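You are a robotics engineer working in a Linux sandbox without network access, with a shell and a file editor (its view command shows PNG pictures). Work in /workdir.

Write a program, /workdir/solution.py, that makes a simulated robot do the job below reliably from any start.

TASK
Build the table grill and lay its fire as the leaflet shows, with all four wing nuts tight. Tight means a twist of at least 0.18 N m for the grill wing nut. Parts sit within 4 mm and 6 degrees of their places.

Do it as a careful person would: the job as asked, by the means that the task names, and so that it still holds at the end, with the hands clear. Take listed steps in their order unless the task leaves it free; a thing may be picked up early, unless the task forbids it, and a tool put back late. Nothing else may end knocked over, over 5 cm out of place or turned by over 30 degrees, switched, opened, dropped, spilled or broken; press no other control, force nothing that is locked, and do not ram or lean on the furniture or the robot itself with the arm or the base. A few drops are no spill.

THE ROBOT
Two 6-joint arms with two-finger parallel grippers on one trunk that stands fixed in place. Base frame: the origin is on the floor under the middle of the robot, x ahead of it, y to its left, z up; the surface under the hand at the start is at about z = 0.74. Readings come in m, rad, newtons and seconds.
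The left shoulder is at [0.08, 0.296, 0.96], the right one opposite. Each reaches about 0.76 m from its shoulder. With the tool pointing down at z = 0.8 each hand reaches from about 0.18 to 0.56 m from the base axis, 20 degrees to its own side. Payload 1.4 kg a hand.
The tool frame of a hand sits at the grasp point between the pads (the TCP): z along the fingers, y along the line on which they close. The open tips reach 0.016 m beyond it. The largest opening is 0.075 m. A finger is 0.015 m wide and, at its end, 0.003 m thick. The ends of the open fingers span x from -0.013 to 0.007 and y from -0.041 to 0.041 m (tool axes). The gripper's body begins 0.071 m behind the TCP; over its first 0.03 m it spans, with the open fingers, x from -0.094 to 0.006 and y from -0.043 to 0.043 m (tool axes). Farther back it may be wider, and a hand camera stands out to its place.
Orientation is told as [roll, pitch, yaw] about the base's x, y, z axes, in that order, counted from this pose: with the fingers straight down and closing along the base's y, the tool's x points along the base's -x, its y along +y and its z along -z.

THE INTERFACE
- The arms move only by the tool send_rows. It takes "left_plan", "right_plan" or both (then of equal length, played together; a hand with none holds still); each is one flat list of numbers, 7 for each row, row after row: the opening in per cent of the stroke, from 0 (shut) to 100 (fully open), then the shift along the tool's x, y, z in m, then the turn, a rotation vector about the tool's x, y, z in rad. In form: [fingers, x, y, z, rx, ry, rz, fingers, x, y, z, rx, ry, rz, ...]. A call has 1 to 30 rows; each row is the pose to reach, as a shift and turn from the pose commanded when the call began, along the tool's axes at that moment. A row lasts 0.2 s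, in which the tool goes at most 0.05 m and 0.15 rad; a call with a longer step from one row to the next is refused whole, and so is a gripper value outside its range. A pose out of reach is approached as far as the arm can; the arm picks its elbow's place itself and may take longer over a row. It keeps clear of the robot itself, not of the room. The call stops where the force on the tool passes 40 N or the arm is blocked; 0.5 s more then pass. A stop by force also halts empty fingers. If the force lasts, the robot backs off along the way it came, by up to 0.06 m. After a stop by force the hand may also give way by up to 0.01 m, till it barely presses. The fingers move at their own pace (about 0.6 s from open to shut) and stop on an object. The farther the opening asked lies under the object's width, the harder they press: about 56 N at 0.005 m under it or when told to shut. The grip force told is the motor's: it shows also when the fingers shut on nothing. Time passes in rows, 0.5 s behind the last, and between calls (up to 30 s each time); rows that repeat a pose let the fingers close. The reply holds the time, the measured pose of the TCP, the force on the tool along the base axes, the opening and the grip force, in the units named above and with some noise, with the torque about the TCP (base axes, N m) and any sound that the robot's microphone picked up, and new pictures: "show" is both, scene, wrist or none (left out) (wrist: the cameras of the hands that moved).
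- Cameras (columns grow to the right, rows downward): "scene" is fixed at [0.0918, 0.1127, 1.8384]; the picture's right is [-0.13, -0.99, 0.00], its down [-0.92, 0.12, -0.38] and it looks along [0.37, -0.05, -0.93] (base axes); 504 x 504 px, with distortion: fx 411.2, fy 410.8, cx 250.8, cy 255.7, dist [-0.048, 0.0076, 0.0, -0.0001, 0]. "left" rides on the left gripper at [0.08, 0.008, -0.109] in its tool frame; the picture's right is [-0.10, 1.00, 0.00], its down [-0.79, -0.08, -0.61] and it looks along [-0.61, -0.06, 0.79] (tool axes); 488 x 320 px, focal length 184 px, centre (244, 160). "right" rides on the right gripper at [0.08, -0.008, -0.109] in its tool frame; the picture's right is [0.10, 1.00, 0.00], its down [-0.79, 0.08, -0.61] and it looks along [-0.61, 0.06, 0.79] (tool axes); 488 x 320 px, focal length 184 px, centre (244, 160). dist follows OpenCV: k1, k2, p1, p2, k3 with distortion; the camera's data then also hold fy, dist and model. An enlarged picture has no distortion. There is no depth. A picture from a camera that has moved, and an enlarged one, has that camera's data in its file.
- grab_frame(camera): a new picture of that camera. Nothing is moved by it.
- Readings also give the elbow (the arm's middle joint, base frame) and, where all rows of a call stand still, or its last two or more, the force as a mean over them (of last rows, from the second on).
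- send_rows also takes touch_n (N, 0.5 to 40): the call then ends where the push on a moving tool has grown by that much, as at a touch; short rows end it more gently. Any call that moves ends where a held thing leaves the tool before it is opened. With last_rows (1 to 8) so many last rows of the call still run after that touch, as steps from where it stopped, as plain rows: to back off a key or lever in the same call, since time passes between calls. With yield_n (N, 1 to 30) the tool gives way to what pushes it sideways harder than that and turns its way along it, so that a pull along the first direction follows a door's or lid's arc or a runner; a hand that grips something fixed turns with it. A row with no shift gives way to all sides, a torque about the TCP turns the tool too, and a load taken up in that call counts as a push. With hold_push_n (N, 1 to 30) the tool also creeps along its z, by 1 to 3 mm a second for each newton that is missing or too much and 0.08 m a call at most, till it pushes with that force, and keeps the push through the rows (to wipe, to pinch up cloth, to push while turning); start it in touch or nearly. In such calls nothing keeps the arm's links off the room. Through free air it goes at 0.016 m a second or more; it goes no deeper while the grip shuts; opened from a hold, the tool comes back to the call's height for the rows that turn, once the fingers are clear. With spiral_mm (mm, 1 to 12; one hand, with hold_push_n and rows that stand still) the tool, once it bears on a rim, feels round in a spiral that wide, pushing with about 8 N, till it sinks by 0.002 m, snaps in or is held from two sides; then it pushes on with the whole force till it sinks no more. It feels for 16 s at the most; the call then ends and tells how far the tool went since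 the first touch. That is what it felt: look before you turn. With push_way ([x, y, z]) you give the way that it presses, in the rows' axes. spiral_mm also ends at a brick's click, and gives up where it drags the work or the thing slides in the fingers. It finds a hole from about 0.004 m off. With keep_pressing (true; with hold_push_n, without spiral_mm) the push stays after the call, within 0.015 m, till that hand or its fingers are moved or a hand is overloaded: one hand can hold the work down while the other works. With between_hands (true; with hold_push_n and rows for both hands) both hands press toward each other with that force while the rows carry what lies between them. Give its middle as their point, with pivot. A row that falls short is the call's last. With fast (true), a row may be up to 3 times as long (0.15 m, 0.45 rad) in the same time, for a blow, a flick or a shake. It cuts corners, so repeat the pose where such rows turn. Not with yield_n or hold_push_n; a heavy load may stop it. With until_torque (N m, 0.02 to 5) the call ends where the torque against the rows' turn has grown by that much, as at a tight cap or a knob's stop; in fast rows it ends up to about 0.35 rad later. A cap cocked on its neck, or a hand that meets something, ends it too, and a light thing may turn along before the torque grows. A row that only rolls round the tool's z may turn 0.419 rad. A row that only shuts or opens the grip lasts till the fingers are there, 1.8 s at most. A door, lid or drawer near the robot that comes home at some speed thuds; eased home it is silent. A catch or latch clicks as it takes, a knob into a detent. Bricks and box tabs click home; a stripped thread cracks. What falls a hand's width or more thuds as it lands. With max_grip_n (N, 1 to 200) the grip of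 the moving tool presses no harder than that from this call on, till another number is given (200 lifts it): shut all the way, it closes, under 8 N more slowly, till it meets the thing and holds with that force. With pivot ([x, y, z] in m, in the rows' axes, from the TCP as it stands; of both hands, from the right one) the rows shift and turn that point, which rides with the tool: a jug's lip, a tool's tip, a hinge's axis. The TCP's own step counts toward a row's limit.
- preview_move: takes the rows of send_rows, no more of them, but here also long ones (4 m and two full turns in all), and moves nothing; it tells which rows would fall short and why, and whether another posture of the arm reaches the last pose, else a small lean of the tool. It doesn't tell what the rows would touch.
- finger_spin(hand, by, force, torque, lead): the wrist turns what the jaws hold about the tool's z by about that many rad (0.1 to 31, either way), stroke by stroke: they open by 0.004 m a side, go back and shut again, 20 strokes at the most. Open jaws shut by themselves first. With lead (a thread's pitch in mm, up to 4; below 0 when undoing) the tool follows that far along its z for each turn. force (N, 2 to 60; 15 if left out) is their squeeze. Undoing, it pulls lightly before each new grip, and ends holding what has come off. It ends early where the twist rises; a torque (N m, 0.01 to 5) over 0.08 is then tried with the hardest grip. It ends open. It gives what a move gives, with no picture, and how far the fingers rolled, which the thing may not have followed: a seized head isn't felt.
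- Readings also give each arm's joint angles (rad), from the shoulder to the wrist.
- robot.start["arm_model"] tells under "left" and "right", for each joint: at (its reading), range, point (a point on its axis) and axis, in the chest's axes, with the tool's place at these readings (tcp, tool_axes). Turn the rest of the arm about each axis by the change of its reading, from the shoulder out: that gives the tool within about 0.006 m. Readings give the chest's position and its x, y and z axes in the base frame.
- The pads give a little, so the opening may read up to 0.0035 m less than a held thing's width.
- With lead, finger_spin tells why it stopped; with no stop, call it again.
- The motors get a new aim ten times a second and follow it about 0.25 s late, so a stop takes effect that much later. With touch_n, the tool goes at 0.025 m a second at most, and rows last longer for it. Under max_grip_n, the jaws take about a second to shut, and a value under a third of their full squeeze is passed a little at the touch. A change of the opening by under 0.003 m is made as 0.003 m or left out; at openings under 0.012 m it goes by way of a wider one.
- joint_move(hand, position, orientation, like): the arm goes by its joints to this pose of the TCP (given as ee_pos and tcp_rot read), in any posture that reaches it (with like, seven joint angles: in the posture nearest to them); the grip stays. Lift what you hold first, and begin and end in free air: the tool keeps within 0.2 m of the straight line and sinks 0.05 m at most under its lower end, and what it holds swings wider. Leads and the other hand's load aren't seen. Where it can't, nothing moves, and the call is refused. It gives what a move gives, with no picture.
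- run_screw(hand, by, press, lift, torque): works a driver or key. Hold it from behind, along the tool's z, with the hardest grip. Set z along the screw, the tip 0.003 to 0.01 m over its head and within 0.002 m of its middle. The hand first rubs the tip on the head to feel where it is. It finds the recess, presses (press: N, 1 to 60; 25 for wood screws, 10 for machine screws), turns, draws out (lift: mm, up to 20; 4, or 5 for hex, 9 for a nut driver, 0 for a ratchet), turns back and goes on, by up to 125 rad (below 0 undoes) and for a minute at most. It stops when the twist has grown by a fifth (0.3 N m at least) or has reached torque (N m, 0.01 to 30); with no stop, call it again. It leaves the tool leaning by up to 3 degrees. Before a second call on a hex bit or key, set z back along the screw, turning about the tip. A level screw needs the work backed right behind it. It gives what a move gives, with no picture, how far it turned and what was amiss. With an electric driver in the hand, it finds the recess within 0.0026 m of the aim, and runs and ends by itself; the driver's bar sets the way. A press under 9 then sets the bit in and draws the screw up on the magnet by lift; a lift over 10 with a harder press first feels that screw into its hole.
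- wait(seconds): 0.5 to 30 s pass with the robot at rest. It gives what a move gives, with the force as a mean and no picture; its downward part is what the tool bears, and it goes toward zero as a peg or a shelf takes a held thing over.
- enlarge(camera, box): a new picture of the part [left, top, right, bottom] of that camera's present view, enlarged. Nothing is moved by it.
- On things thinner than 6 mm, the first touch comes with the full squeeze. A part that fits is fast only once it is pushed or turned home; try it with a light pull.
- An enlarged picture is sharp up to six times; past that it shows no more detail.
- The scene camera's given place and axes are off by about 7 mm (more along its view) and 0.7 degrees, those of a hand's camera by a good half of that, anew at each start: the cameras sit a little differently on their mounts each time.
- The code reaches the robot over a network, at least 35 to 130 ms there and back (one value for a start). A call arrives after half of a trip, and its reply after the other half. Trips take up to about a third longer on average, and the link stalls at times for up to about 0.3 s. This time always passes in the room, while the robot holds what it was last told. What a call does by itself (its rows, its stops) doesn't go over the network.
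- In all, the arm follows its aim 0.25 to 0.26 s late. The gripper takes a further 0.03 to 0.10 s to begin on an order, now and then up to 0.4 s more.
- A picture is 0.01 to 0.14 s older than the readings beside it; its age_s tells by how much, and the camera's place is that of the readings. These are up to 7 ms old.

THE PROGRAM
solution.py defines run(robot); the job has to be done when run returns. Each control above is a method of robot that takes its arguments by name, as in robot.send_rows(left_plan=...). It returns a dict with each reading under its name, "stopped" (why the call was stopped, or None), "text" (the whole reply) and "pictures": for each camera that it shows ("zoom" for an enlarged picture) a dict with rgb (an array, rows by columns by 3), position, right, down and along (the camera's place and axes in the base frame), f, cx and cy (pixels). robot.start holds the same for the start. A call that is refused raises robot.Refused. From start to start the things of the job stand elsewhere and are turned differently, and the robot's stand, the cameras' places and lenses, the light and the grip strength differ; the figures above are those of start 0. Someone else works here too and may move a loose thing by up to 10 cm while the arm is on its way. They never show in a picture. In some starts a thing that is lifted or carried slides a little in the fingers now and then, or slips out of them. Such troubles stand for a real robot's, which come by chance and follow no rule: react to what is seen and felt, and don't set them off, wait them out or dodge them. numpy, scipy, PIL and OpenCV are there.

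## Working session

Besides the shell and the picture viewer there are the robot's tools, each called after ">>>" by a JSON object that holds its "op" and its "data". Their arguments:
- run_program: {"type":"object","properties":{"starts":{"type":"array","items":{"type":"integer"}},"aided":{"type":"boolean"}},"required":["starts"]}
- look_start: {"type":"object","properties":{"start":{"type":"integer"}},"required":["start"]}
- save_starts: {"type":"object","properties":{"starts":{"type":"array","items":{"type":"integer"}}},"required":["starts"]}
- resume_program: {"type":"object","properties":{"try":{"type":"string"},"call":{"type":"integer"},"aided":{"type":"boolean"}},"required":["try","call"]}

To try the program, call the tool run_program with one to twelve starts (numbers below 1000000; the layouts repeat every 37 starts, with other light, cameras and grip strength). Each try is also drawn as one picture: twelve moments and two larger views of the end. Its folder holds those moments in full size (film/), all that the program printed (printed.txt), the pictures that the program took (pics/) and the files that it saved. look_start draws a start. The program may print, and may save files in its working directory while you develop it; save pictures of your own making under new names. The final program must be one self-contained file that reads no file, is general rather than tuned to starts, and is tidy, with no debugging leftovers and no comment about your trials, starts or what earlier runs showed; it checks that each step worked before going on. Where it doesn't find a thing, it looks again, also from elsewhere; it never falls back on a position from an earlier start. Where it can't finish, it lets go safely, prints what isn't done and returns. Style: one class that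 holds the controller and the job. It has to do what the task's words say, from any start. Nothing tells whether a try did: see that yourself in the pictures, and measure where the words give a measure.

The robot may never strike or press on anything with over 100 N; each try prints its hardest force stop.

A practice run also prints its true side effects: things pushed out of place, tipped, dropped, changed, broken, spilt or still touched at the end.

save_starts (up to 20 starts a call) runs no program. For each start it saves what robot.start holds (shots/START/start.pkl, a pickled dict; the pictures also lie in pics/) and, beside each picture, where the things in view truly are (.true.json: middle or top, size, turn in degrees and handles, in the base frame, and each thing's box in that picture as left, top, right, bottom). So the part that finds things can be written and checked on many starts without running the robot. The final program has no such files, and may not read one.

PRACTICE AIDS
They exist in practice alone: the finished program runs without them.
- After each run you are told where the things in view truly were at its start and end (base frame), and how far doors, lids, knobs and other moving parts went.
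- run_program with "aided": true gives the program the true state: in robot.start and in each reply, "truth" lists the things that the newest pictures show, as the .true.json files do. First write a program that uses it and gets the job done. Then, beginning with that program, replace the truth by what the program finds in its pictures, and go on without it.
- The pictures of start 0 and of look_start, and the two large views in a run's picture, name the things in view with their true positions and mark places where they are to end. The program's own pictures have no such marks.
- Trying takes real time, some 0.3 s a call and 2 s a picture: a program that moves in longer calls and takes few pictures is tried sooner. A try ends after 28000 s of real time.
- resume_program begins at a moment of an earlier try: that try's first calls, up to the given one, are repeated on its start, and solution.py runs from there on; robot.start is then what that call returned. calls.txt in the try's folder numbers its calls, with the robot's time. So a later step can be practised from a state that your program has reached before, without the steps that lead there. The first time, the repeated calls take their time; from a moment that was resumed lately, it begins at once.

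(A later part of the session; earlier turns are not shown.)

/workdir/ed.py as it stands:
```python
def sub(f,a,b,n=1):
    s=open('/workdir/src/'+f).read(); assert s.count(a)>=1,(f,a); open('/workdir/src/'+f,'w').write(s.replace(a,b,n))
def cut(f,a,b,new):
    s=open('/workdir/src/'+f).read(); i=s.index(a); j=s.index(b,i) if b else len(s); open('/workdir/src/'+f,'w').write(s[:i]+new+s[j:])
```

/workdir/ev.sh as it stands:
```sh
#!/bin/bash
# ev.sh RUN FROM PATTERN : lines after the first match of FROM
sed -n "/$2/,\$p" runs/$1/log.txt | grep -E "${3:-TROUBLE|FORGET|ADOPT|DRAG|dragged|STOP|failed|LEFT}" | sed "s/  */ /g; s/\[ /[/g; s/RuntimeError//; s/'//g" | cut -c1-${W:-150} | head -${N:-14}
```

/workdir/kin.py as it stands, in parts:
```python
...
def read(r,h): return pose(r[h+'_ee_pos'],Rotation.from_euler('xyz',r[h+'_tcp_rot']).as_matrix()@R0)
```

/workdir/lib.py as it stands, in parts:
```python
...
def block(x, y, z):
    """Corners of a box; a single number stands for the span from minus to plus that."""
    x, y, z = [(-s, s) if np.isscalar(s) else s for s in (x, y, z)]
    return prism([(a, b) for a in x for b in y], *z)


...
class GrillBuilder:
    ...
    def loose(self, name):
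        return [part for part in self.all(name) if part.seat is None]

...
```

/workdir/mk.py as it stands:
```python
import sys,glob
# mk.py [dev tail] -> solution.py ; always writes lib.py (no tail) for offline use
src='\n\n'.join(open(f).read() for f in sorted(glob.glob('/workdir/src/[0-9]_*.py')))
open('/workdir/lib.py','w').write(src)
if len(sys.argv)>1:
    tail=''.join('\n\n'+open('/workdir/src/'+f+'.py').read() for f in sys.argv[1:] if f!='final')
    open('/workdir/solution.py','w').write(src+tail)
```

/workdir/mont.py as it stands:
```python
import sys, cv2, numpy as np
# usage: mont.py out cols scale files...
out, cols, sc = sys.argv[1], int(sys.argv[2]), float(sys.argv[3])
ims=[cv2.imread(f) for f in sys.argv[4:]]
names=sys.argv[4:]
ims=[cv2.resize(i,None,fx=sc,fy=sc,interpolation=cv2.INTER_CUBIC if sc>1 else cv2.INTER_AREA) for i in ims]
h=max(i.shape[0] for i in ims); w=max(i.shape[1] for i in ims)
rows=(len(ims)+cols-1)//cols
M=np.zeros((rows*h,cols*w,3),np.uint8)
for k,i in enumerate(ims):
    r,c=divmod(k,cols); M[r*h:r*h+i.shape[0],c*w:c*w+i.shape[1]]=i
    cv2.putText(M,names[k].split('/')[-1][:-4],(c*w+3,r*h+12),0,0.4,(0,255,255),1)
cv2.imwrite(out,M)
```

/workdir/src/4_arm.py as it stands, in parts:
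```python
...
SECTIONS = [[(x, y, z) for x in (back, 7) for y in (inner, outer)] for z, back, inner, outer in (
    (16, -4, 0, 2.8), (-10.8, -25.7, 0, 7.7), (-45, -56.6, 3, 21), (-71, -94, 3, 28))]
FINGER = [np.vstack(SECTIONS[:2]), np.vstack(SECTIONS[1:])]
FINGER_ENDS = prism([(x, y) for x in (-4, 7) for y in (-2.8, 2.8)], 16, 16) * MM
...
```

```bash
cd /workdir && cat src/3_vision.py
```

```text
# ---------------------------------------------------------------- fitting a model to a picture

PITCH = 0.5  # pixels between the samples across an edge
SEEN = 0.5  # the score from which a fit is believed


def view_of(tiles):
    """One view from enlarged pictures of a camera that stood still, with its lens and its told pose."""
    f = max(tile["f"] for tile in tiles)
    boxes = np.array([(np.array([(0, 0), t["rgb"].shape[1::-1]]) - (t["cx"], t["cy"])) * f / t["f"] for t in tiles])
    corner = boxes[:, 0].min(0)
    size = (boxes[:, 1].max(0) - corner).round().astype(int)
    rgb = np.full((size[1], size[0], 3), np.nan, np.float32)
    for tile, box in zip(tiles, boxes):
        scale = f / tile["f"]
        move = np.c_[np.eye(2) * scale, box[0] - corner + (scale - 1) / 2]
        part = cv2.warpAffine(np.float32(tile["rgb"]), move, size.tolist(), borderValue=(np.nan,) * 3)
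        both = np.isfinite(rgb + part)[..., 0]
        gain = np.median((rgb[both] + 2) / (part[both] + 2), 0) if both.any() else 1  # each has its own exposure
        rgb = np.where(np.isnan(part), rgb, part * np.float32(gain))
    return Bag(rgb=cv2.GaussianBlur(np.nan_to_num(rgb), (0, 0), 0.7), f=f, size=size, centre=-corner - 0.5,
               told=told_pose(tiles[0]), faint=0.035)


def told_pose(picture):
    axes = Rotation.from_matrix(np.c_[picture["right"], picture["down"], picture["along"]])
    return pose(picture["position"], axes.as_matrix())


def halved(view):
    rgb = cv2.pyrDown(view.rgb)
    return Bag(rgb=rgb, f=view.f / 2, size=np.array(rgb.shape[1::-1]), centre=view.centre / 2, faint=view.faint)


def project(view, points):
    """Pixels of points given in the camera's frame."""
    return view.centre + view.f * points[..., :2] / np.maximum(points[..., 2:], 1e-4)


def unscreened(points, screens):
    """Which points (camera frame) none of the screens, each (body, pose, margin), hides."""
    free = np.ones(len(points), bool)
    for body, place, margin in screens:
        back = inv(place)
        free[free] = ~hidden(body, back[:3, 3], apply(back, points[free]), margin)
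    return free


def visible_edges(view, body, T, screens=(), gap=4.0):
    """Edge points of a body at T (camera frame) that show, about gap pixels apart."""
    towards = inv(T)[:3, 3] - body.points
    front = [(towards * n).sum(1) > 0 for n in (body.first, body.second)]
    points = apply(T, body.points)
    pixels = project(view, points)
    run = project(view, points + body.tangent @ T[:3, :3].T * body.span[:, None]) - pixels
    keep = np.where(body.soft, front[0] != front[1], front[0] | front[1]) & (points[:, 2] > 0.02)
    index = np.flatnonzero(keep & ((pixels > 3) & (pixels < view.size - 4)).all(1))
    index = index[np.diff(np.cumsum(norm(run[index])) // gap, prepend=-1) > 0]
    return index[unscreened(points[index], [(body, T, -0.00015), *screens])]


def edge_profiles(view, points, tangent, T, reach):
    """Edge strength across each edge point, and the pixels it moves for a step of T."""
    seen = apply(T, points)
    pixels = project(view, seen)
    along = project(view, seen + 1e-4 * tangent @ T[:3, :3].T) - pixels
    along /= norm(along)[:, None] + 1e-12
    across = along[:, ::-1] * (-1, 1)
    half = int(reach / PITCH) + 1
    offsets = np.arange(-half, half + 1) * PITCH
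    colour = 0
    for shift in (-1.5, 0, 1.5):
        at = ((pixels + shift * along)[:, None] + offsets[:, None] * across[:, None]).astype(np.float32)
        colour = colour + cv2.remap(view.rgb, at, None, cv2.INTER_CUBIC, borderMode=cv2.BORDER_REPLICATE) / 3
    slope = (colour[:, 2:] - colour[:, :-2]) / (2 * PITCH)
    colour = cv2.blur(colour, (9, 1))[:, 1:-1] + 10
    level = norm(colour)
    shade = (slope * colour).sum(2) / level
    tint = np.maximum((slope ** 2).sum(2) - shade ** 2, 0)
    strength = np.sqrt(shade ** 2 + 9 * tint) / (cv2.dilate(level, np.ones((1, 13))) + 20)
    push = np.c_[across, -(across * seen[:, :2]).sum(1) / seen[:, 2]] * view.f / seen[:, 2:] @ T[:3, :3]
    return strength / view.faint, np.c_[push, np.cross(points, push)]


def peaks_of(strength):
    """Offsets (pixels) and merits (0 to 1) of the edges along each profile."""
    before, here, after = strength[:, :-2], strength[:, 1:-1], strength[:, 2:]
    bend = np.minimum(before + after - 2 * here, -1e-9)
    offset = np.arange(here.shape[1]) - here.shape[1] // 2 + np.clip((before - after) / (2 * bend), -1, 1)
    return offset * PITCH, np.where((here >= before) & (here > after), here ** 2 / (here ** 2 + 1), 0)


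def refine(peaks, slope, guess, widths):
    """Refine a step, in units of which 1 is likely, so that the edge points lie on edges."""
    offset, merit = peaks
    rows = np.arange(len(slope))
    for width in widths:
        fit = merit * np.exp(-0.5 * ((offset - (slope @ guess)[:, None]) / width) ** 2)
        best = fit.argmax(1)
        weight = fit[rows, best] * 0.15
        information = slope.T @ (slope * weight[:, None]) + np.eye(len(guess))
        guess = np.linalg.solve(information, slope.T @ (weight * offset[rows, best]))
    return guess, fit[rows, best], information


def coarse_step(view, points, tangent, T, spread):
    """Search the three ways in which the likely steps move the picture most."""
    pick = np.linspace(0, len(points) - 1, min(len(points), 260)).astype(int)
    points, tangent = points[pick], tangent[pick]
    slope = edge_profiles(view, points, tangent, T, 1)[1] @ spread
    _, sizes, ways = np.linalg.svd(slope / np.sqrt(len(slope)), full_matrices=False)
    for _ in range(4):
        if np.prod(np.maximum(sizes[:3], 1)) > 300:
            view, sizes = halved(view), sizes / 2
    strength, slope = edge_profiles(view, points, tangent, T, min(4.5 * norm(sizes) + 4, 120))
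    peaks, slope = peaks_of(strength), slope @ spread
    merit = cv2.GaussianBlur(cv2.dilate(peaks[1].astype(np.float32), np.ones((1, 5))), (0, 0), 2, sigmaY=1e-3)
    axes = [np.linspace(-3, 3, 2 * int(2.5 * s) + 1) if s > 0.4 else [0.0] for s in np.minimum(sizes[:3], 20)]
    grid = np.stack(np.meshgrid(*axes, indexing="ij"), -1).reshape(-1, 3)
    grid = (grid[norm(grid) <= 3.3] @ ways[:3]).astype(np.float32)
    scores = np.zeros(len(grid), np.float32)
    for row, move in zip(merit, (slope / PITCH).astype(np.float32)):
        scores += row.take((grid @ move + len(row) / 2).astype(np.int32), mode="clip")
    scores = scores / len(merit) - 0.004 * norm(grid) ** 2
    found = []
    for _ in range(min(8, len(grid))):
        guess = grid[scores.argmax()]
        scores[norm((grid - guess) @ ways.T * sizes) < 2.5] = -1
        guess, fit, _ = refine(peaks, slope, guess, (3, 2.5, 2, 2, 1.5, 1.5, 1.2, 1.2))
        found.append((fit.mean() - 0.004 * guess @ guess, guess))
    return max(found, key=lambda pair: pair[0])[1]


def align(view, items, start, spread, screens=(), gap=4.0):
    """Move a frame (given in the camera's) till the edges of the items in it match the picture.

    Items are (body, pose in the frame); spread (6 x 6) maps unit normal numbers to likely steps of the frame.
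    """
    T, moved = start, np.zeros(6)
    for widths in (None, (2.5, 2, 1.5, 1.5, 1.2, 1.2), (1.2, 1, 0.8, 0.8, 0.8)):
        points, tangent = [], []
        for i, (body, place) in enumerate(items):
            others = [(b, T @ p, -0.00015) for j, (b, p) in enumerate(items) if j != i]
            index = visible_edges(view, body, T @ place, [*others, *screens], gap)
            points.append(apply(place, body.points[index]))
            tangent.append(body.tangent[index] @ place[:3, :3].T)
        points, tangent = np.vstack(points), np.vstack(tangent)
        if len(points) < 12:
            return Bag(T=start, score=0.0, points=points[:0], fits=points[:0, 0], moved=moved * 0)
        if widths is None:
            moved = coarse_step(view, points, tangent, T, spread)
        else:
            strength, slope = edge_profiles(view, points, tangent, T, 7)
            (offset, merit), slope = peaks_of(strength), slope @ spread
            moved, fits, information = refine((offset + (slope @ moved)[:, None], merit), slope, moved, widths)
        T = start @ step(spread @ moved)
    return Bag(T=T, score=float(fits.mean()), points=points, fits=fits, moved=moved, information=information)


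# ---------------------------------------------------------------- finding things on the table

WORK_AREA = np.array([(0.13, -0.62), (0.84, 0.74)])
SWEEP = np.array([(0.6, -0.1), (0.6, -0.36), (0.42, -0.36), (0.25, -0.36), (0.25, -0.1), (0.42, -0.1),
                  (0.42, 0.18), (0.25, 0.18), (0.25, 0.46), (0.42, 0.46), (0.6, 0.46), (0.6, 0.18)])
LOOKALIKES = {"bowl": [flat(0, 0, 0, PI)], "leg stand": [flat(x, 0, 0) for x in (0.044, -0.044)],
              "leaflet": [flat(0, y, 0) for y in (0.045, -0.045, 0.09, -0.09)]}


def tint_of(rgb):
    level = np.log(np.maximum(rgb, 0) + 4)
    return np.stack([level[..., 0] - level[..., 1], level[..., 1] - level[..., 2], level[..., 1]], -1)


def layer(view, eye, picture, z, area, cell):
    """The picture as it falls on a level plane, with rows along x and columns along y."""
    lens = np.array([[view.f, 0, view.centre[0]], [0, view.f, view.centre[1]], [0, 0, 1]])
    plane = np.array([[0, cell, area[0, 0]], [cell, 0, area[0, 1]], [0, 0, z], [0, 0, 1]])
    size = ((area[1] - area[0]) / cell).astype(int)[::-1]
    return cv2.warpPerspective(picture, lens @ inv(eye)[:3] @ plane, size.tolist(),
                               flags=cv2.INTER_LINEAR | cv2.WARP_INVERSE_MAP, borderValue=(np.nan,) * 3)


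def table_tint(view, eye, mask):
    """The usual tint of the wood that a view shows beside the masked pixels."""
    rgb = np.where(mask[..., None], np.nan, view.rgb)
    tints = tint_of(layer(view, eye, rgb, TABLE, np.array([(0.22, -0.5), (0.7, 0.6)]), 0.004))
    tints = tints[(tints[..., :2].min(2) > 0.05) & (tints[..., 0] < 0.6)]
    return np.median(tints, 0) if len(tints) else np.zeros(3)


def likeness(tints, colour):
    """How well tints, less that of the table, agree with a colour (0 to 1)."""
    return np.nan_to_num(np.exp(-0.5 * (((tints - colour[0]) / colour[1]) ** 2).sum(-1))).astype(np.float32)


def edge_field(tints):
    """Edges as complex numbers: the angle is twice that of the edge, the size up to 1."""
    tints = tints * np.float32((2, 2, 1))
    slope = cv2.Sobel(tints, -1, 0, 1, scale=0.125) + 1j * cv2.Sobel(tints, -1, 1, 0, scale=0.125)
    slope = np.nan_to_num(slope)
    square, power = -(slope ** 2).sum(2), (abs(slope) ** 2).sum(2)
    real, imaginary, power = [cv2.GaussianBlur(m, (0, 0), 0.6) for m in (square.real, square.imag, power)]
    return ((real + 1j * imaginary) / (power + 0.06 ** 2)).astype(np.complex64)


def outline(view, points):
    return cv2.convexHull(project(view, points).clip(-1e4, 1e4).astype(np.int32))


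def covered(view, screens):
    """The pixels that the screens cover, or that are blank."""
    mask = np.uint8(view.rgb.max(2) < 1)
    for body, place, _ in screens:
        for corners in body.solids:
            seen = apply(place, corners)
            front, back = seen[seen[:, 2] > 0.02], seen[seen[:, 2] <= 0.02, None]
            cuts = front + (back - front) * (front[:, 2:] - 0.02) / (front - back)[..., 2:]
            if len(front):
                cv2.fillConvexPoly(mask, outline(view, np.r_[front, cuts.reshape(-1, 3)]), 1)
    return cv2.dilate(mask, np.ones((5, 5))) > 0


def likely_spots(view, eye, name, rest, area, mask, wood, count):
    """Poses at which a kind of thing, lying in its rest pose on the table, agrees best with the view."""
    body = KINDS[name].looks
    radius = norm(apply(rest, body.box)[:, :2]).max()
    cell = max(0.002, radius / 45)
    above = Bag(f=1000.0, centre=np.zeros(2) + 500, size=np.zeros(2) + 1000)
    index = visible_edges(above, body, pose((0, 0, 1), (PI, 0, 0)) @ rest, gap=2)
    index = index[abs(body.tangent[index] @ rest[2, :3]) < 0.3]
    index = np.random.default_rng(0).permutation(index)[:70]
    edges, tangent = apply(rest, body.points[index]), body.tangent[index] @ rest[:3, :3].T
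    inner = apply(rest, body.inner[:24])
    bounds = area + np.array([[-1], [1]]) * (radius + 2 * cell)
    pixels = cell * view.f / norm(eye[:3, 3] - (*area.mean(0), TABLE))
    tints = tint_of(cv2.GaussianBlur(view.rgb, (0, 0), 0.35 * pixels)) - wood
    tints[mask] = np.nan
    levels = [(points[:, 2] / (2 * cell)).round().astype(int) for points in (edges, inner)]
    fields = {k: edge_field(layer(view, eye, tints, TABLE + 2 * cell * k, bounds, cell)) for k in set(levels[0])}
    alike = likeness(tints, KINDS[name].colour)
    colours = {k: np.nan_to_num(layer(view, eye, alike, TABLE + 2 * cell * k, bounds, cell)) for k in set(levels[1])}
    rows, columns = ((area[1] - area[0]) / cell).astype(int)

    def window(picture, point):
        i, j = ((point[:2] + area[0] - bounds[0]) / cell).round().astype(int)
        return picture[i:i + rows, j:j + columns]

    period = KINDS[name].period if rest[2, 2] > 0.99 else 2 * PI
    yaws = np.linspace(-period / 2, period / 2, int(period * radius / (1.8 * cell)) + 1, endpoint=False)
    best, best_yaw = np.full((rows, columns), -1, np.float32), np.zeros((rows, columns), np.float32)
    for yaw in yaws[abs(yaws) < 0.6] if name == "leaflet" else yaws:
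        turn = flat(0, 0, 0, yaw)
        phases = np.exp(-2j * (np.arctan2(tangent[:, 1], tangent[:, 0]) + yaw)).astype(np.complex64)
        edge = sum(window(fields[k], p) * phase for k, p, phase in zip(levels[0], apply(turn, edges), phases)).real
        colour = sum(window(colours[k], p) for k, p in zip(levels[1], apply(turn, inner)))
        score = edge / len(edges) * (0.25 + colour / len(inner))
        best_yaw[score > best] = yaw
        best = np.maximum(best, score)
    spots, near = [], int(max(0.008, radius / 6) / cell)
    for _ in range(count):
        i, j = np.unravel_index(best.argmax(), best.shape)
        if best[i, j] > 0.08:
            spots.append(flat(*(area[0] + cell * np.array((i, j))), TABLE, best_yaw[i, j]) @ rest)
        best[max(i - near, 0):i + near + 1, max(j - near, 0):j + near + 1] = -1
    return spots


def contrast(view, name, T, mask, wood):
    """How much more the colour of a kind shows on its outline at T (camera frame) than round it."""
    this = KINDS[name]
    corners = outline(view, apply(T, np.vstack(this.looks.solids)))[:, 0].astype(float)
    rim = np.vstack([corners + (np.roll(corners, 1, 0) - corners) * share for share in (0.25, 0.5, 0.75)])
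    outward = rim - corners.mean(0)
    rim += outward / (norm(outward)[:, None] + 1e-9) * (2 + 0.005 * view.f / T[2, 3])
    shares = []
    for pixels in (project(view, apply(T, this.looks.inner)), rim):
        u, v = pixels[((pixels >= 0) & (pixels < view.size - 1)).all(1)].round().astype(int).T
        alike = likeness(tint_of(view.rgb[v, u]) - wood, this.colour)[~mask[v, u]]
        shares.append(alike.sum() / max(len(alike), 0.7 * len(pixels)))
    return shares[0] - 0.7 * shares[1]


def exposure(view, name, T, screens):
    """Whether the view shows enough of a kind of thing at T (camera frame) to know it by (0 to 1)."""
    points = apply(T, KINDS[name].looks.inner)
    pixels = project(view, points)
    share = np.mean(((pixels > 0) & (pixels < view.size)).all(1) & unscreened(points, screens))
    return min(share / (0.45 if name == "leaflet" else 0.7), 1)


def recognise(view, eye, name, screens, area=WORK_AREA, rest=np.eye(4), count=6):
    """Merits and poses of the places where the view may show a kind of thing; screens are the known things."""
    mask, found = covered(view, screens), []
    wood = table_tint(view, eye, mask)
    spots = likely_spots(view, eye, name, rest, area, mask, wood, count)
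    if name in LOOKALIKES and rest[2, 2] > 0.99:
        spots = [spot @ other for spot in spots[:3] for other in (np.eye(4), *LOOKALIKES[name])]
    for spot in spots:
        spread = spread_of((4, 10 if name == "leaflet" else 4, 1.5), (5, 5, 50 if name == "plate" else 100))
        spread = carry(inv(rest)) @ np.diag(spread)
        fit = align(view, [(KINDS[name].looks, np.eye(4))], inv(eye) @ spot, spread, screens)
        found.append((fit.score * (0.5 + contrast(view, name, fit.T, mask, wood)), eye @ fit.T))
    return sorted(found, key=lambda pair: -pair[0])
```

```bash
cd /workdir && N=44 W=130 ./ev.sh 052_start17 "^1370" "TROUBLE|FORGET|ADOPT|DRAG|dragged|STOP|forced|see grate|PLAN"; cat runs/052_start17/pics/1356_*.json | head -c 700
```

```text
1370 1493s see grate 34 0.70 586 [-0.6 -0.4 -0.4 -0.3 -0.7 0.7] m0.6
1371 1495s forced [-0. -0. -0.] z 756.8 off [1. 0.9 2.7] F [-6.5, -1.1, 2.3] w 0.0 45.8
1372 1496s forced [-0. -0. -4.8] z 753.5 off [-0. -2.5 -0.6] F [-13.9, -0.5, 8.9] w 0.0 45.8
1373 1497s forced [-0. -0. -12.] z 749.8 off [-2.2 0.1 -4.3] F [7.9, 0.6, 9.4] w 0.0 45.9
1374 1504s forced [-2.8 -1.1 -12. ] z 743.7 off [-6.3 3.2 -10.5] F [8.4, 4.4, 3.7] w 0.0 45.7
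1378 1506s see grate 34 0.17 564 [1. 15.2 12.1 26.3 -3.1 -175.3] m3.1
1378 1506s FORGET grate 34 [655. -217.8 740. ]
1384 1511s ADOPT grate [795.6 -166.3 740.3] up 1.0
1384 1511s see grate 35 0.80 310 [0.1 0.6 -0.1 -0.7 -0.7 -1.5] m0.2
1384 1511s dragged [array([-0.3, -0.2])] 0
1384 1511s DRAG grate 35 right [796.2 -166.2] by [-138.6 -57.4 0. ] z [77.1 14. -62.2] x [-17.9 98.4 0. ]
1388 1517s see grate 35 0.75 652 [2.1 -0.4 -0.2 0. 0.8 -2.2] m0.6
1391 1518s see grate 35 0.70 591 [0.4 -0.3 -0.5 -0.6 -0.3 -0. ] m0.4
1392 1520s forced [-0. -0. -0.] z 756.7 off [0.7 2.2 2.5] F [2.7, -0.4, 2.2] w 0.0 45.9
1393 1522s forced [-0. -0. -4.8] z 753.9 off [-0. -0.6 -0.3] F [-7.8, -0.5, 7.5] w 0.0 45.7
1394 1523s forced [-0. -0. -12.] z 749.2 off [-2.2 0.1 -5. ] F [7.5, 0.8, 9.8] w 0.0 45.4
1395 1529s forced [-2.8 -1.1 -12. ] z 744.1 off [-6.8 4.1 -10.1] F [8.9, 3.9, 4.9] w 0.0 45.3
1399 1531s see grate 35 0.17 532 [6.4 19.6 12.2 26.8 -3.8 -110.8] m3.4
1399 1531s FORGET grate 35 [653.2 -216.1 740. ]
1405 1536s ADOPT grate [795.8 -166.6 739.8] up 1.0
1405 1536s see grate 36 0.80 300 [-0.1 -0.2 -0.1 -0.8 -0.2 0.2] m0.2
1405 1536s dragged [array([-0.5, -0.3])] -0
1405 1536s DRAG grate 36 right [795.7 -166.5] by [-138.6 -57.4 0. ] z [77.1 14. -62.2] x [-17.9 98.4 -0. ]
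1409 1542s see grate 36 0.72 620 [1.5 -0.1 0. 0.3 0.7 -2.1] m0.4
1412 1544s see grate 36 0.70 593 [0.3 -0.1 -0.3 -0.1 -1.7 -0.3] m0.5
1413 1545s forced [-0. -0. -0.] z 757.8 off [1.7 0.7 3.7] F [0.7, -0.1, 1.1] w 0.0 42.8
1414 1547s forced [-0. -0. -4.8] z 753.2 off [0.9 1.9 -0.9] F [-5.8, -0.7, 7.6] w 0.0 41.9
1415 1548s forced [-0. -0. -12.] z 750.1 off [-1.7 -0.3 -4.1] F [6.8, 1.1, 8.3] w 0.0 42.5
1416 1554s forced [-2.8 -1.1 -12. ] z 744.0 off [-5.1 4. -10.2] F [9.2, 3.5, 4.8] w 0.0 42.2
1420 1557s see grate 36 0.17 555 [4.4 16.5 11.9 26.6 -5.1 -166.9] m3.3
1420 1557s FORGET grate 36 [655.6 -217.2 740. ]
1426 1561s ADOPT grate [795.3 -166.6 739.8] up 1.0
1426 1561s see grate 37 0.79 317 [0. 0. -0.2 -0.5 -0.3 -0.3] m0.2
1426 1561s dragged [array([-0.4, -0.1])] -0
1426 1561s DRAG grate 37 right [795.3 -166.6] by [-138.6 -57.4 0. ] z [77.1 14. -62.2] x [-17.8 98.4 0. ]
1430 1567s see grate 37 0.73 661 [1.3 -0. 0.4 1.1 0.6 -2.4] m0.4
1433 1569s see grate 37 0.68 586 [0.6 -0.3 -0.8 -1.8 -2.5 -0.4] m0.9
1434 1571s forced [-0. -0. -0.] z 756.3 off [0.1 0.8 2.2] F [-15.3, -1.3, 5.0] w 0.0 45.9
1435 1572s forced [-0. -0. -4.8] z 754.0 off [0.2 -0.1 -0.1] F [-6.8, -0.2, 6.9] w 0.0 45.7
1436 1573s forced [-0. -0. -12.] z 750.2 off [-1.6 -0.5 -3.9] F [9.2, 0.6, 7.5] w 0.0 46.4
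1437 1579s forced [-2.8 -1.1 -12. ] z 744.3 off [-5.8 4.6 -9.8] F [8.6, 3.9, 4.6] w 0.0 45.5
1441 1582s see grate 37 0.15 550 [7.4 2.9 3.7 8.3 -1.7 -184.8] m2.0
1441 1582s FORGET grate 37 [654.8 -215.9 740. ]
1447 1586s ADOPT grate [794.2 -167.1 740.3] up 1.0
{"position": [0.3974, 0.0159, 0.9619], "right": [-0.9103, 0.414, 0.0013], "down": [0.3366, 0.7384, 0.5845], "along": [0.241, 0.5325, -0.8114], "f": 349.6, "cx": 245.9, "cy": 182.9, "age_s": 0.016}
```

```bash
cd /workdir && N=30 W=130 ./ev.sh 052_start17 "^1447" "TROUBLE|ADOPT|DRAG|dragged|STOP|PLAN"; python3 mont.py v/b.jpg 3 0.8 runs/052_start17/o/1345.jpg runs/052_start17/o/1348.jpg runs/052_start17/film/09*.png
```

```text
1447 1586s ADOPT grate [794.2 -167.1 740.3] up 1.0
1447 1586s dragged [array([-0.5, -0.5])] -0
1447 1586s DRAG grate 38 right [794.7 -167.1] by [-138.6 -57.4 0. ] z [70.6 12.7 -69.7] x [17.8 -98.4 -0. ]
1468 1614s ADOPT grate [795.3 -167.2 739.9] up 1.0
1468 1614s dragged [array([0.4, 0.1])] -0
1468 1614s DRAG grate 39 right [795.2 -167. ] by [-138.6 -57.4 0. ] z [77.1 13.9 -62.2] x [-17.8 98.4 0. ]
1489 1639s ADOPT grate [795.2 -167. 739.2] up 1.0
1489 1639s dragged [array([-1.1, -0.1])] 0
1489 1639s DRAG grate 40 right [794.1 -167.1] by [-138.6 -57.4 0. ] z [70.6 12.8 -69.7] x [17.8 -98.4 -0. ]
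1510 1666s ADOPT grate [795.9 -167.7 738.5] up 1.0
1510 1666s dragged [array([-0.5, -0.5])] -0
1510 1666s DRAG grate 41 right [793.6 -167.6] by [-138.6 -57.4 0. ] z [70.6 12.7 -69.7] x [17.7 -98.4 -0. ]
1531 1693s ADOPT grate [793.7 -167.9 739.7] up 1.0
1531 1693s dragged [array([-0.2, -0.3])] 0
1531 1693s DRAG grate 42 right [793.4 -167.9] by [-138.6 -57.4 0. ] z [70.6 12.7 -69.7] x [17.7 -98.4 -0. ]
1552 1720s ADOPT grate [793.1 -168. 739.2] up 1.0
1552 1720s dragged [array([-1.4, -0.1])] 0
1552 1720s DRAG grate 43 right [792.1 -168.1] by [-138.6 -57.4 0. ] z [70.6 12.7 -69.7] x [17.7 -98.4 -0. ]
1573 1747s ADOPT grate [793.1 -168.8 739.7] up 1.0
1573 1747s dragged [array([0.6, -0.8])] -0
1573 1747s DRAG grate 44 right [792.7 -168.9] by [-138.6 -57.4 0. ] z [70.6 12.6 -69.7] x [17.6 -98.4 -0. ]
1594 1774s ADOPT grate [793.5 -168.7 739.3] up 1.0
1594 1774s dragged [array([-0.2, 0.2])] -0
1594 1774s DRAG grate 45 right [792.5 -168.7] by [-138.6 -57.4 0. ] z [70.6 12.6 -69.7] x [17.6 -98.4 -0. ]
1615 1802s ADOPT grate [788.9 -169.2 739.5] up 1.0
1615 1802s dragged [array([-4.2, -0.5])] -0
1615 1802s DRAG grate 46 right [788.3 -169.2] by [-138.6 -57.4 0. ] z [70.6 12.6 -69.7] x [17.6 -98.4 -0. ]
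1637 1829s ADOPT grate [788.2 -169.3 739.8] up 1.0
1637 1829s dragged [array([-0.2, -0.1])] -0
1637 1829s DRAG grate 47 right [788. -169.3] by [-138.6 -57.4 0. ] z [70.6 12.6 -69.7] x [17.6 -98.4 -0. ]
```

View /workdir/v/b.jpg

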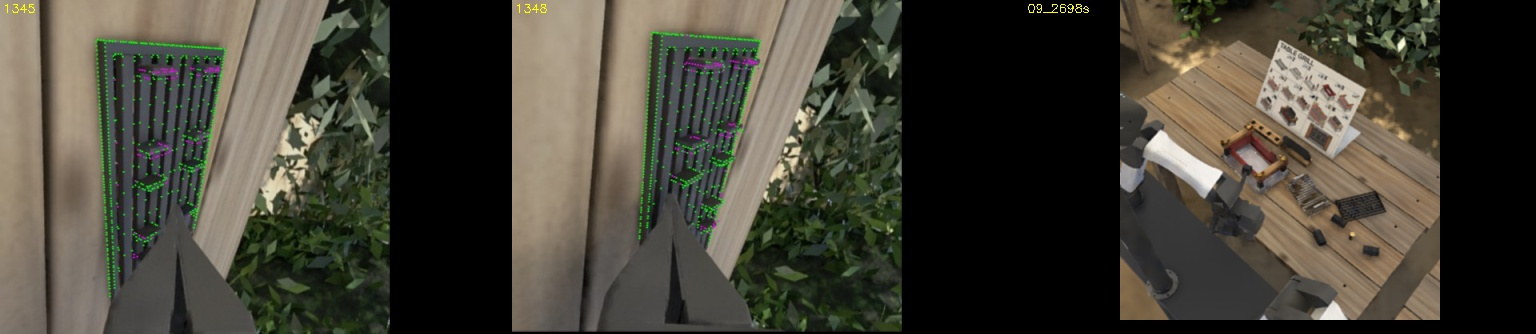

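```bash
cd /workdir && N=200 W=120 ./ev.sh 052_start17 "^1637" "TROUBLE|DRAG|dragged|STOP|PLAN" | grep -vE "dragged \[array\(\[-?[0-3]\.[0-9]* ?, -?[0-3]\.[0-9]* ?\]" | awk '{k=$3 $13 $14 $15; if(k!=p || $3!="DRAG")print; p=k}' | tail -24; grep -h "dragged" runs/0[45]*/log.txt | wc -l;  for f in runs/0[45]*/log.txt; do case $f in *052_start17*) continue;; esac; grep -E "DRAG|dragged" $f | sed "s/  */ /g; s/\[ /[/g" | awk -v f=$f '/DRAG/{d=$0} /dragged/{print substr(f,6,11),d,$4,$5,$6}' | cut -d' ' -f1,5- | cut -c1-150 | head -3; done
```

```text
1637 1829s DRAG grate 47 right [788. -169.3] by [-138.6 -57.4 0. ] z [70.6 12.6 -69.7] x [17.6 -98.4 -0. ]
1658 1857s DRAG grate 48 right [784.7 -170. ] by [-138.6 -57.4 0. ] z [70.6 12.6 -69.7] x [17.5 -98.4 -0. ]
1679 1883s DRAG grate 49 right [784.1 -169.9] by [-138.6 -57.4 0. ] z [70.6 12.6 -69.7] x [17.6 -98.4 -0. ]
1700 1911s dragged [array([-17.1, -6.4])] 0
1700 1911s DRAG grate 50 right [767. -176.2] by [-138.6 -57.4 0. ] z [70.7 12.4 -69.7] x [17.3 -98.5 -0. ]
1722 1939s DRAG grate 51 right [765.3 -177. ] by [-138.6 -57.4 0. ] z [69.5 17.7 -69.7] x [-24.6 96.9 -0. ]
1741 1965s DRAG grate 52 right [767.8 -178.3] by [-138.6 -57.4 0. ] z [71.4 6.8 -69.7] x [9.4 -99.6 -0. ]
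1761 1992s dragged [array([-4. , 0.7])] 0
1761 1992s DRAG grate 53 right [763.8 -177.5] by [-138.6 -57.4 0. ] z [71.4 6.9 -69.7] x [9.6 -99.5 -0. ]
1803 2045s DRAG grate 55 right [762.7 -179. ] by [-138.6 -57.4 0. ] z [70.7 12.3 -69.7] x [17.1 -98.5 -0. ]
1825 2074s DRAG grate 56 right [761.9 -178.4] by [-138.6 -57.4 0. ] z [70.7 12.3 -69.7] x [17.1 -98.5 -0. ]
1846 2101s dragged [] 0
1961 2217s DRAG grate 57 right [582.4 -192.6] by [-100. 0. 0.] z [19.2 4.9 -98. ] x [24.8 -96.9 -0. ]
1965 2226s TROUBLE grate (the grate is not where it was) [shift_on, drag, drag, approach]
2127 2409s TROUBLE grate (the grate is not found) []
2279 2578s TROUBLE grate (the grate is not found) []
2431 2748s TROUBLE grate (the grate is not found) []
2583 2918s TROUBLE grate (the grate is not found) []
2735 3088s TROUBLE grate (the grate is not found) []
2887 3259s TROUBLE grate (the grate is not found) []
3039 3429s TROUBLE grate (the grate is not found) []
35
044_start16 bowl 12 left [642.1 446.4] by [-120.1 -49.7 0. ] z [-0. 0. -100.] x [0. 100. -0.] [array([-52.3, -5.1])] 0
044_start17 bowl 12 left [752.8 569.2] by [-138.6 -57.4 0. ] z [53.2 19. -82.5] x [33.7 -94.2 -0. ] [array([-132.2, -61.5])] -3
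044_start6/ bowl 12 left [709.9 433.4] by [-106.1 106.1 0. ] z [38.3 7. -92.1] x [17.9 -98.4 -0. ] [] 0 
044_start6/ shield 36 right [394.1 -132.8] by [-90. 0. 0.] z [-0. 0. -100.] x [48.6 -87.4 -0. ] [array([-78. , 1.5])]
044_start8/ shield 34 left [366.7 27.5] by [-23. 55.4 0. ] z [0. 0. -100.] x [-73.2 -68.1 -0. ] [array([-19.3, 43.9])] -0
044_start8/ shield 36 left [348.9 71.8] by [-37. 15.3 0. ] z [0. -0. -100.] x [-71.5 69.9 -0. ] [array([-36.2, 16.5])] 0
052_start23 handle 23 left [503.9 -26. ] by [-15.3 -37. 0. ] z [32.4 -21.6 -92.1] x [-55.4 -83.2 -0. ] [array([-14.3, -31.4])] -2
052_start23 handle 23 right [489.7 -57.4] by [-0. -150. 0.] z [-19.9 -0. -98. ] x [0. 100. -0.] [array([0.8, -154.1])] 12
052_start6/ bowl 12 left [710.9 432.7] by [-138.6 -57.4 0. ] z [38.3 6.9 -92.1] x [17.8 -98.4 -0. ] [array([-122.4, -49.5])] 1
052_start6/ log 27 right [660.2 -342.6] by [-150. 0. 0.] z [38.8 -2.7 -92.1] x [-7. -99.8 -0. ] [array([-110. , 29.2])]
```

```bash
cd /workdir && cat t27.py; python3 - <<'E'
import json,glob,numpy as np
for n in range(37):
    f=glob.glob(f'shots/{n}/pics/*scene.true.json')+glob.glob(f'shots/{n}/*scene.true.json')
    if n==0: print(f, open(f[0]).read()[:300])
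E
ls lay | head -3
```

```text
# offline planner on layouts
from lib import *
import pickle,sys,time,os
np.set_printoptions(precision=0,suppress=True,linewidth=200)
def state(s):
    class R: start=pickle.load(open(f'shots/{s}/start.pkl','rb')); Refused=KeyError
    g=GrillBuilder(R); L=pickle.load(open(f'lay/{s}.pkl','rb'))
    ls=[T for k,T in L if k=='leg stand'][0]
    L=[(k,T) for k,T in L if k!='shield stand' and (k!='nut' or T[0,3]<.66)]+[('shield stand',flat(ls[0,3],ls[1,3]-.172,TABLE,PI/2))]
    for k,T in L:
        t=g.add_thing(k,None,T,np.zeros(6)); g.sites.append(T[:2,3])
        if KINDS[k].load:
            for sp in KINDS[k].load[2]: g.add_thing(KINDS[k].load[0],t,pose(np.array(sp)*MM),np.zeros(6))
    g.plate=g.all('plate')[0]
    return g
if __name__=='__main__':
  only=os.environ.get('ONLY')
  for s in map(int,sys.argv[1:]):
    g=state(s); S=f'{s}:'; t0=time.time()
    for n in ORDER:
        S+=' '+n[:3]
        for k in range(len(KINDS[n].seats)):
            if not g.loose(n): S+=' ?'; continue
            p=None
            for _ in range(7 if not only or n in only else 0):
                p=g.plan_step(n); r=g.plan_relay(n,p)
                hard=[] if r and r.cost<8 or p and p.cost<8 else g.loose(n)
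                d=[x for x in (g.plan_drag(q) for q in hard if q.parent is None) if x]
                if r and not d: S+=' R%.0f'%r.cost+'^'*int(r.spot[2,3]>.75); r.part.parent=None; r.part.place=r.spot; continue
                if not d: break
                d=d[0]; S+=' D%s%s'%(d.shift[:2]*1000,'%.0f'%np.degrees(np.arccos(-(d.part.place@d.take)[2,2]))); d.part.place=pose(d.shift)@d.part.place
            if not p:
                part=g.loose(n)[0]; seat=g.seats(n)[0][0]
                if not only or n in only: S+=' NONE'+str(g.where(part)[:2,3]*1000)
            else:
                part,seat=p.part,p.seat; S+=' %.0f'%p.cost; l=abs(rotvec(inv(p.hold)@p.take)[0])
                if l>.01: S+='L%.0f'%(l/.09)
                if n=='shield': S+=' x%.0f t%.0f'%(apply(p.hold,PAD)[0]*1000,np.degrees(np.arcsin(-p.hold[2,0])))
            if n=='bowl' and (g.where(g.plate)@seat)[0,1]<0: S+='(near)'
            part.parent=g.plate; part.place=seat.copy(); part.seat=seat
    print(S,'%.0fs'%(time.time()-t0),flush=True)
['shots/0/pics/000_scene.true.json'] {"time_s": 0.0, "things": [{"name": "grill foot plate", "centre": [0.464, 0.054, 0.752], "size": [0.24, 0.15, 0.024], "yaw": 90.0, "tilt": 0, "foot_top_z": [0.74, 0.764], "box": [214, 249, 294, 308]}, {"name": "ash pan", "centre": [0.373, 0.306, 0.748], "size": [0.15, 0.08, 0.016], "yaw": -151.0, "t
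0.pkl
1.pkl
10.pkl
```

```bash
cd /workdir && cp -r src /tmp/src_bak_2300 && nproc && python3 - <<'E'
from ed import *
sub('4_arm.py',"FINGER = [np.vstack(SECTIONS[:2]), np.vstack(SECTIONS[1:])]","FINGER = [np.vstack(SECTIONS[:2]), np.vstack(SECTIONS[1:]), block((-92, -50), (3, 21), (-71, -44))]")
s=open('t27.py').read()
s=s.replace("hard=[] if r and r.cost<8 or p and p.cost<8 else g.loose(n)","hard=[] if r and r.cost<8+3*nd or p and p.cost<8+3*nd else g.loose(n)").replace("            p=None\n","            p=None; nd=0\n").replace("d=d[0]; S+=","d=d[0]; nd+=1; S+=' %s%s'%(d.part.place[:2,3]*1000,'c%.0f'%r.cost if r else '')+")
open('t27.py','w').write(s)
E
python3 mk.py; time (seq 0 36 | OMP_NUM_THREADS=1 timeout 550 xargs -P $(nproc) -n 1 python3 t27.py > v/o1.txt); sort -n v/o1.txt | sed "s/\. */ /g; s/\[ */[/g; s/ \]/]/g; s/  */ /g"
```

```text
2
0: pan 0 leg R1 1 2 2 R3 0 bow 1 han 1 1 nut 3 1 1 1 gra 4 log 2 1 R0 0 lig 1 R0 0 rac 1 shi 8L1 x12 t-30 43s
1: pan 0 leg 0 0 0 0 bow 0 han 1 1 nut 1 1 1 1 gra R3^ 2 log 2 R1 1 R1 1 lig 0 0 rac 0 shi 1 x0 t-7 23s
2: pan 0 leg 2 1 2 2 bow 1 han 2 1 nut 2 1 1 1 gra R4 2 log R1 1 R1 0 R2 0 lig 0 R0 0 rac 1 shi 5 x20 t-37 40s
3: pan 0 leg 0 0 0 1 bow 0 han 1 2 nut 1 1 1 1 gra 2 log 2 0 R1 0 lig 0 1 rac 0 shi 3 x-20 t23 17s
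4: pan 0 leg 0 0 0 0 bow R2 0 han 1 R2 1 nut 1 1 1 1 gra R3^ 2 log 2 1 R1 0 lig 0 R0 0 rac 0 shi 1 x0 t-15 25s
5: pan 0 leg 0 0 0 0 bow 0 han [184 93] D[46 -19]23 1 [194 -103] D[23 -55]11 [217 -158] D[55 -23]0 1 nut 1 1 1 ? gra R3 2 log 1 0 2 lig 0 0 rac 0 shi 0 x0 t8 16s
6: pan 0 leg R4 2 R4 0 R4 0 R6 0 bow [714 438]c9 D[-139 -57]23 1 han 3 1 nut 4 2 1 1 gra R3 2 log R0 2 R0 1 [669 -333] D[-150 0]23 R0 0 lig 1 R0 0 rac R0 0 shi 16L3 x24 t-30 54s
7: pan 0 leg R2 0 R4 0 R4 0 R6 0 bow R1 0 han 1 1 nut 2 2 1 1 gra [693 -326] D[-92 38]34 R4^ 2 log 0 0 1 lig 0 0 rac 0 shi 5 x20 t-37 35s
8: pan 0 leg 4 R4 1 R6 0 R9 0 bow 0 han 2 R1 1 nut 3 1 1 1 gra R6^ 2 log R0 1 R1 0 R0 0 lig R0 1 R0 0 rac 1 shi 19L3 x-12 t45 55s
9: pan 0 leg 0 0 0 0 bow 0 han 2 2 nut 1 1 1 1 gra R4^ 2 log R0 0 R0 0 [606 39] D[0 150]23 R4 0 lig 0 R0 0 rac 0 shi 1 x0 t-7 19s
10: pan 0 leg R4 2 R4 1 R6 0 R9 0 bow R4 0 han 2 2 nut R1 3 R1 2 1 1 gra 6 log R0 2 2 R2 1 lig 2 R0 2 rac 1 shi 13L2 x0 t-45 88s
11: pan 0 leg 1 1 1 1 bow 0 han 1 R1 1 nut R1 1 R1 1 1 1 gra 2 log 2 0 R6 0 lig 0 0 rac 0 shi 1 x0 t15 43s
12: pan 0 leg 1 0 0 1 bow 0 han 1 1 nut 1 1 1 3 gra 2 log 1 0 R6 0 lig 0 0 rac 0 shi 3 x-20 t23 17s
13: pan 0 leg 1 1 2 2 bow 0 han 1 1 nut 2 1 1 1 gra R3 2 log R0 2 R0 0 R3 0 lig 0 0 rac 0 shi 5 x20 t-37 27s
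14: pan 0 leg 0 0 0 0 bow R2 0 han 1 1 nut 1 [209 271] D[30 0]23 1 ? ? gra R7^ 2 log 1 2 R0 0 lig 0 R0 0 rac 0 shi 0 x0 t-7 12s
15: pan 0 leg R2 0 2 R3 0 R4 0 bow 1L1 han 1 1 nut R1 2 1 1 1 gra 3 log 1 0 R6 0 lig 1 1 rac 0 shi 5 x0 t-37 66s
16: pan 0 leg 2 2 2 R3 0 bow R3 R3 0 han 1 1 nut 2 1 1 1 gra [674 -275] D[-120 0]23 3 log 1 0 R4 0 lig R0 0 R0 0 rac 0 shi 6 x20 t-45 29s
17: pan 0 leg R4 1 R4 0 R4 0 R4 0 bow [753 560] D[-139 -57]34 3L1 han 1 1 nut 2 1 1 1 gra [790 -172] D[-139 -57]52 [651 -229] D[-50 -120]23 [602 -350] D[-102 42]23 [500 -307] D[-102 -42]0 NONE[398 -350] log R0 0 R0 0 R0 0 lig 0 R0 0 rac R0 0 shi 12L3 x0 t-22 35s
18: pan 0 leg 0 0 0 0 bow 2L1 han 1 R1 1 nut 1 1 1 1 gra R5^ 2 log R0 1 R4 0 [725 -84] D[-139 -57]46 R2 0 lig 0 R0 0 rac 1 shi 1 x0 t-7 30s
19: pan 0 leg 0 0 0 0 bow 0 han 1 R1 1 nut 1 1 1 1 gra R6^ 2 log R0 1 R0 0 R0 0 lig 0 R0 0 rac 0 shi 1 x0 t-7 29s
20: pan 0 leg 1 1 1 1 bow 1 han 1 R2 1 nut R1 1 2 1 1 gra 2 log 1 0 R6 0 lig 0 2 rac 0 shi 1 x0 t15 51s
21: pan 0 leg 1 1 2 2 bow R2 1 han 1 1 nut 1 1 1 1 gra [651 -165] D[-74 -31]23 R5^ 2 log R0 1 R0 0 R1 0 lig 0 R0 0 rac 1 shi 5 x20 t-37 23s
22: pan 0 leg 1 0 0 0 bow 0 han 1 1 nut 1 1 1 1 gra R4^ 2 log R1 1 R1 0 R1 0 lig 0 2 rac 0 shi 1 x0 t-15 24s
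23: pan 0 leg R0 0 0 0 1 bow 0 han R1 1 [500 -35] D[-15 -37]11 [485 -72] D[-0 -110]11 [485 -182] D[-57 -57]0 R1 1 nut 1 1 1 2 gra 2 log 1 R1 0 R3 0 lig 0 0 rac 0 shi 3 x-20 t23 29s
24: pan 0 leg 0 0 0 1 bow R1 0 han 1 1 nut 1 1 ? ? gra [676 -394] D[-120 -50]34 3 log 2 1 1 lig 2 0 rac 0 shi 4 x0 t30 12sTraceback (most recent call last):
  File "/workdir/t27.py", line 19, in <module>
    g=state(s); S=f'{s}:'; t0=time.time()
  File "/workdir/t27.py", line 6, in state
    class R: start=pickle.load(open(f'shots/{s}/start.pkl','rb')); Refused=KeyError
  File "/workdir/t27.py", line 6, in R
    class R: start=pickle.load(open(f'shots/{s}/start.pkl','rb')); Refused=KeyError
                               ~~~~^^^^^^^^^^^^^^^^^^^^^^^^^^^^^
FileNotFoundError: [Errno 2] No such file or directory: 'shots/25/start.pkl'
Traceback (most recent call last):
  File "/workdir/t27.py", line 19, in <module>
    g=state(s); S=f'{s}:'; t0=time.time()
  File "/workdir/t27.py", line 6, in state
    class R: start=pickle.load(open(f'shots/{s}/start.pkl','rb')); Refused=KeyError
  File "/workdir/t27.py", line 6, in R
    class R: start=pickle.load(open(f'shots/{s}/start.pkl','rb')); Refused=KeyError
                               ~~~~^^^^^^^^^^^^^^^^^^^^^^^^^^^^^
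FileNotFoundError: [Errno 2] No such file or directory: 'shots/26/start.pkl'
Traceback (most recent call last):
  File "/workdir/t27.py", line 19, in <module>
    g=state(s); S=f'{s}:'; t0=time.time()
  File "/workdir/t27.py", line 6, in state
    class R: start=pickle.load(open(f'shots/{s}/start.pkl','rb')); Refused=KeyError
  File "/workdir/t27.py", line 6, in R
    class R: start=pickle.load(open(f'shots/{s}/start.pkl','rb')); Refused=KeyError
                               ~~~~^^^^^^^^^^^^^^^^^^^^^^^^^^^^^
FileNotFoundError: [Errno 2] No such file or directory: 'shots/27/start.pkl'
Traceback (most recent call last):
  File "/workdir/t27.py", line 19, in <module>
    g=state(s); S=f'{s}:'; t0=time.time()
  File "/workdir/t27.py", line 6, in state
    class R: start=pickle.load(open(f'shots/{s}/start.pkl','rb')); Refused=KeyError
  File "/workdir/t27.py", line 6, in R
    class R: start=pickle.load(open(f'shots/{s}/start.pkl','rb')); Refused=KeyError
                               ~~~~^^^^^^^^^^^^^^^^^^^^^^^^^^^^^
FileNotFoundError: [Errno 2] No such file or directory: 'shots/28/start.pkl'
Traceback (most recent call last):
  File "/workdir/t27.py", line 19, in <module>
    g=state(s); S=f'{s}:'; t0=time.time()
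  File "/workdir/t27.py", line 6, in state
    class R: start=pickle.load(open(f'shots/{s}/start.pkl','rb')); Refused=KeyError
  File "/workdir/t27.py", line 6, in R
    class R: start=pickle.load(open(f'shots/{s}/start.pkl','rb')); Refused=KeyError
                               ~~~~^^^^^^^^^^^^^^^^^^^^^^^^^^^^^
FileNotFoundError: [Errno 2] No such file or directory: 'shots/29/start.pkl'
Traceback (most recent call last):
  File "/workdir/t27.py", line 19, in <module>
    g=state(s); S=f'{s}:'; t0=time.time()
  File "/workdir/t27.py", line 6, in state
    class R: start=pickle.load(open(f'shots/{s}/start.pkl','rb')); Refused=KeyError
  File "/workdir/t27.py", line 6, in R
    class R: start=pickle.load(open(f'shots/{s}/start.pkl','rb')); Refused=KeyError
                               ~~~~^^^^^^^^^^^^^^^^^^^^^^^^^^^^^
FileNotFoundError: [Errno 2] No such file or directory: 'shots/30/start.pkl'
Traceback (most recent call last):
  File "/workdir/t27.py", line 19, in <module>
    g=state(s); S=f'{s}:'; t0=time.time()
  File "/workdir/t27.py", line 6, in state
    class R: start=pickle.load(open(f'shots/{s}/start.pkl','rb')); Refused=KeyError
  File "/workdir/t27.py", line 6, in R
    class R: start=pickle.load(open(f'shots/{s}/start.pkl','rb')); Refused=KeyError
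                               ~~~~^^^^^^^^^^^^^^^^^^^^^^^^^^^^^
FileNotFoundError: [Errno 2] No such file or directory: 'shots/31/start.pkl'
Traceback (most recent call last):
  File "/workdir/t27.py", line 19, in <module>
    g=state(s); S=f'{s}:'; t0=time.time()
  File "/workdir/t27.py", line 6, in state
    class R: start=pickle.load(open(f'shots/{s}/start.pkl','rb')); Refused=KeyError
  File "/workdir/t27.py", line 6, in R
    class R: start=pickle.load(open(f'shots/{s}/start.pkl','rb')); Refused=KeyError
                               ~~~~^^^^^^^^^^^^^^^^^^^^^^^^^^^^^
FileNotFoundError: [Errno 2] No such file or directory: 'shots/32/start.pkl'
Traceback (most recent call last):
  File "/workdir/t27.py", line 19, in <module>
    g=state(s); S=f'{s}:'; t0=time.time()
  File "/workdir/t27.py", line 6, in state
    class R: start=pickle.load(open(f'shots/{s}/start.pkl','rb')); Refused=KeyError
  File "/workdir/t27.py", line 6, in R
    class R: start=pickle.load(open(f'shots/{s}/start.pkl','rb')); Refused=KeyError
                               ~~~~^^^^^^^^^^^^^^^^^^^^^^^^^^^^^
FileNotFoundError: [Errno 2] No such file or directory: 'shots/33/start.pkl'
Traceback (most recent call last):
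  File "/workdir/t27.py", line 19, in <module>
    g=state(s); S=f'{s}:'; t0=time.time()
  File "/workdir/t27.py", line 6, in state
    class R: start=pickle.load(open(f'shots/{s}/start.pkl','rb')); Refused=KeyError
  File "/workdir/t27.py", line 6, in R
    class R: start=pickle.load(open(f'shots/{s}/start.pkl','rb')); Refused=KeyError
                               ~~~~^^^^^^^^^^^^^^^^^^^^^^^^^^^^^
FileNotFoundError: [Errno 2] No such file or directory: 'shots/34/start.pkl'
Traceback (most recent call last):
  File "/workdir/t27.py", line 19, in <module>
    g=state(s); S=f'{s}:'; t0=time.time()
  File "/workdir/t27.py", line 6, in state
    class R: start=pickle.load(open(f'shots/{s}/start.pkl','rb')); Refused=KeyError
  File "/workdir/t27.py", line 6, in R
    class R: start=pickle.load(open(f'shots/{s}/start.pkl','rb')); Refused=KeyError
                               ~~~~^^^^^^^^^^^^^^^^^^^^^^^^^^^^^
FileNotFoundError: [Errno 2] No such file or directory: 'shots/35/start.pkl'
Traceback (most recent call last):
  File "/workdir/t27.py", line 19, in <module>
    g=state(s); S=f'{s}:'; t0=time.time()
  File "/workdir/t27.py", line 6, in state
    class R: start=pickle.load(open(f'shots/{s}/start.pkl','rb')); Refused=KeyError
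  File "/workdir/t27.py", line 6, in R
    class R: start=pickle.load(open(f'shots/{s}/start.pkl','rb')); Refused=KeyError
                               ~~~~^^^^^^^^^^^^^^^^^^^^^^^^^^^^^
FileNotFoundError: [Errno 2] No such file or directory: 'shots/36/start.pkl'

real	7m22.951s
user	14m25.648s
sys	0m5.483s
```

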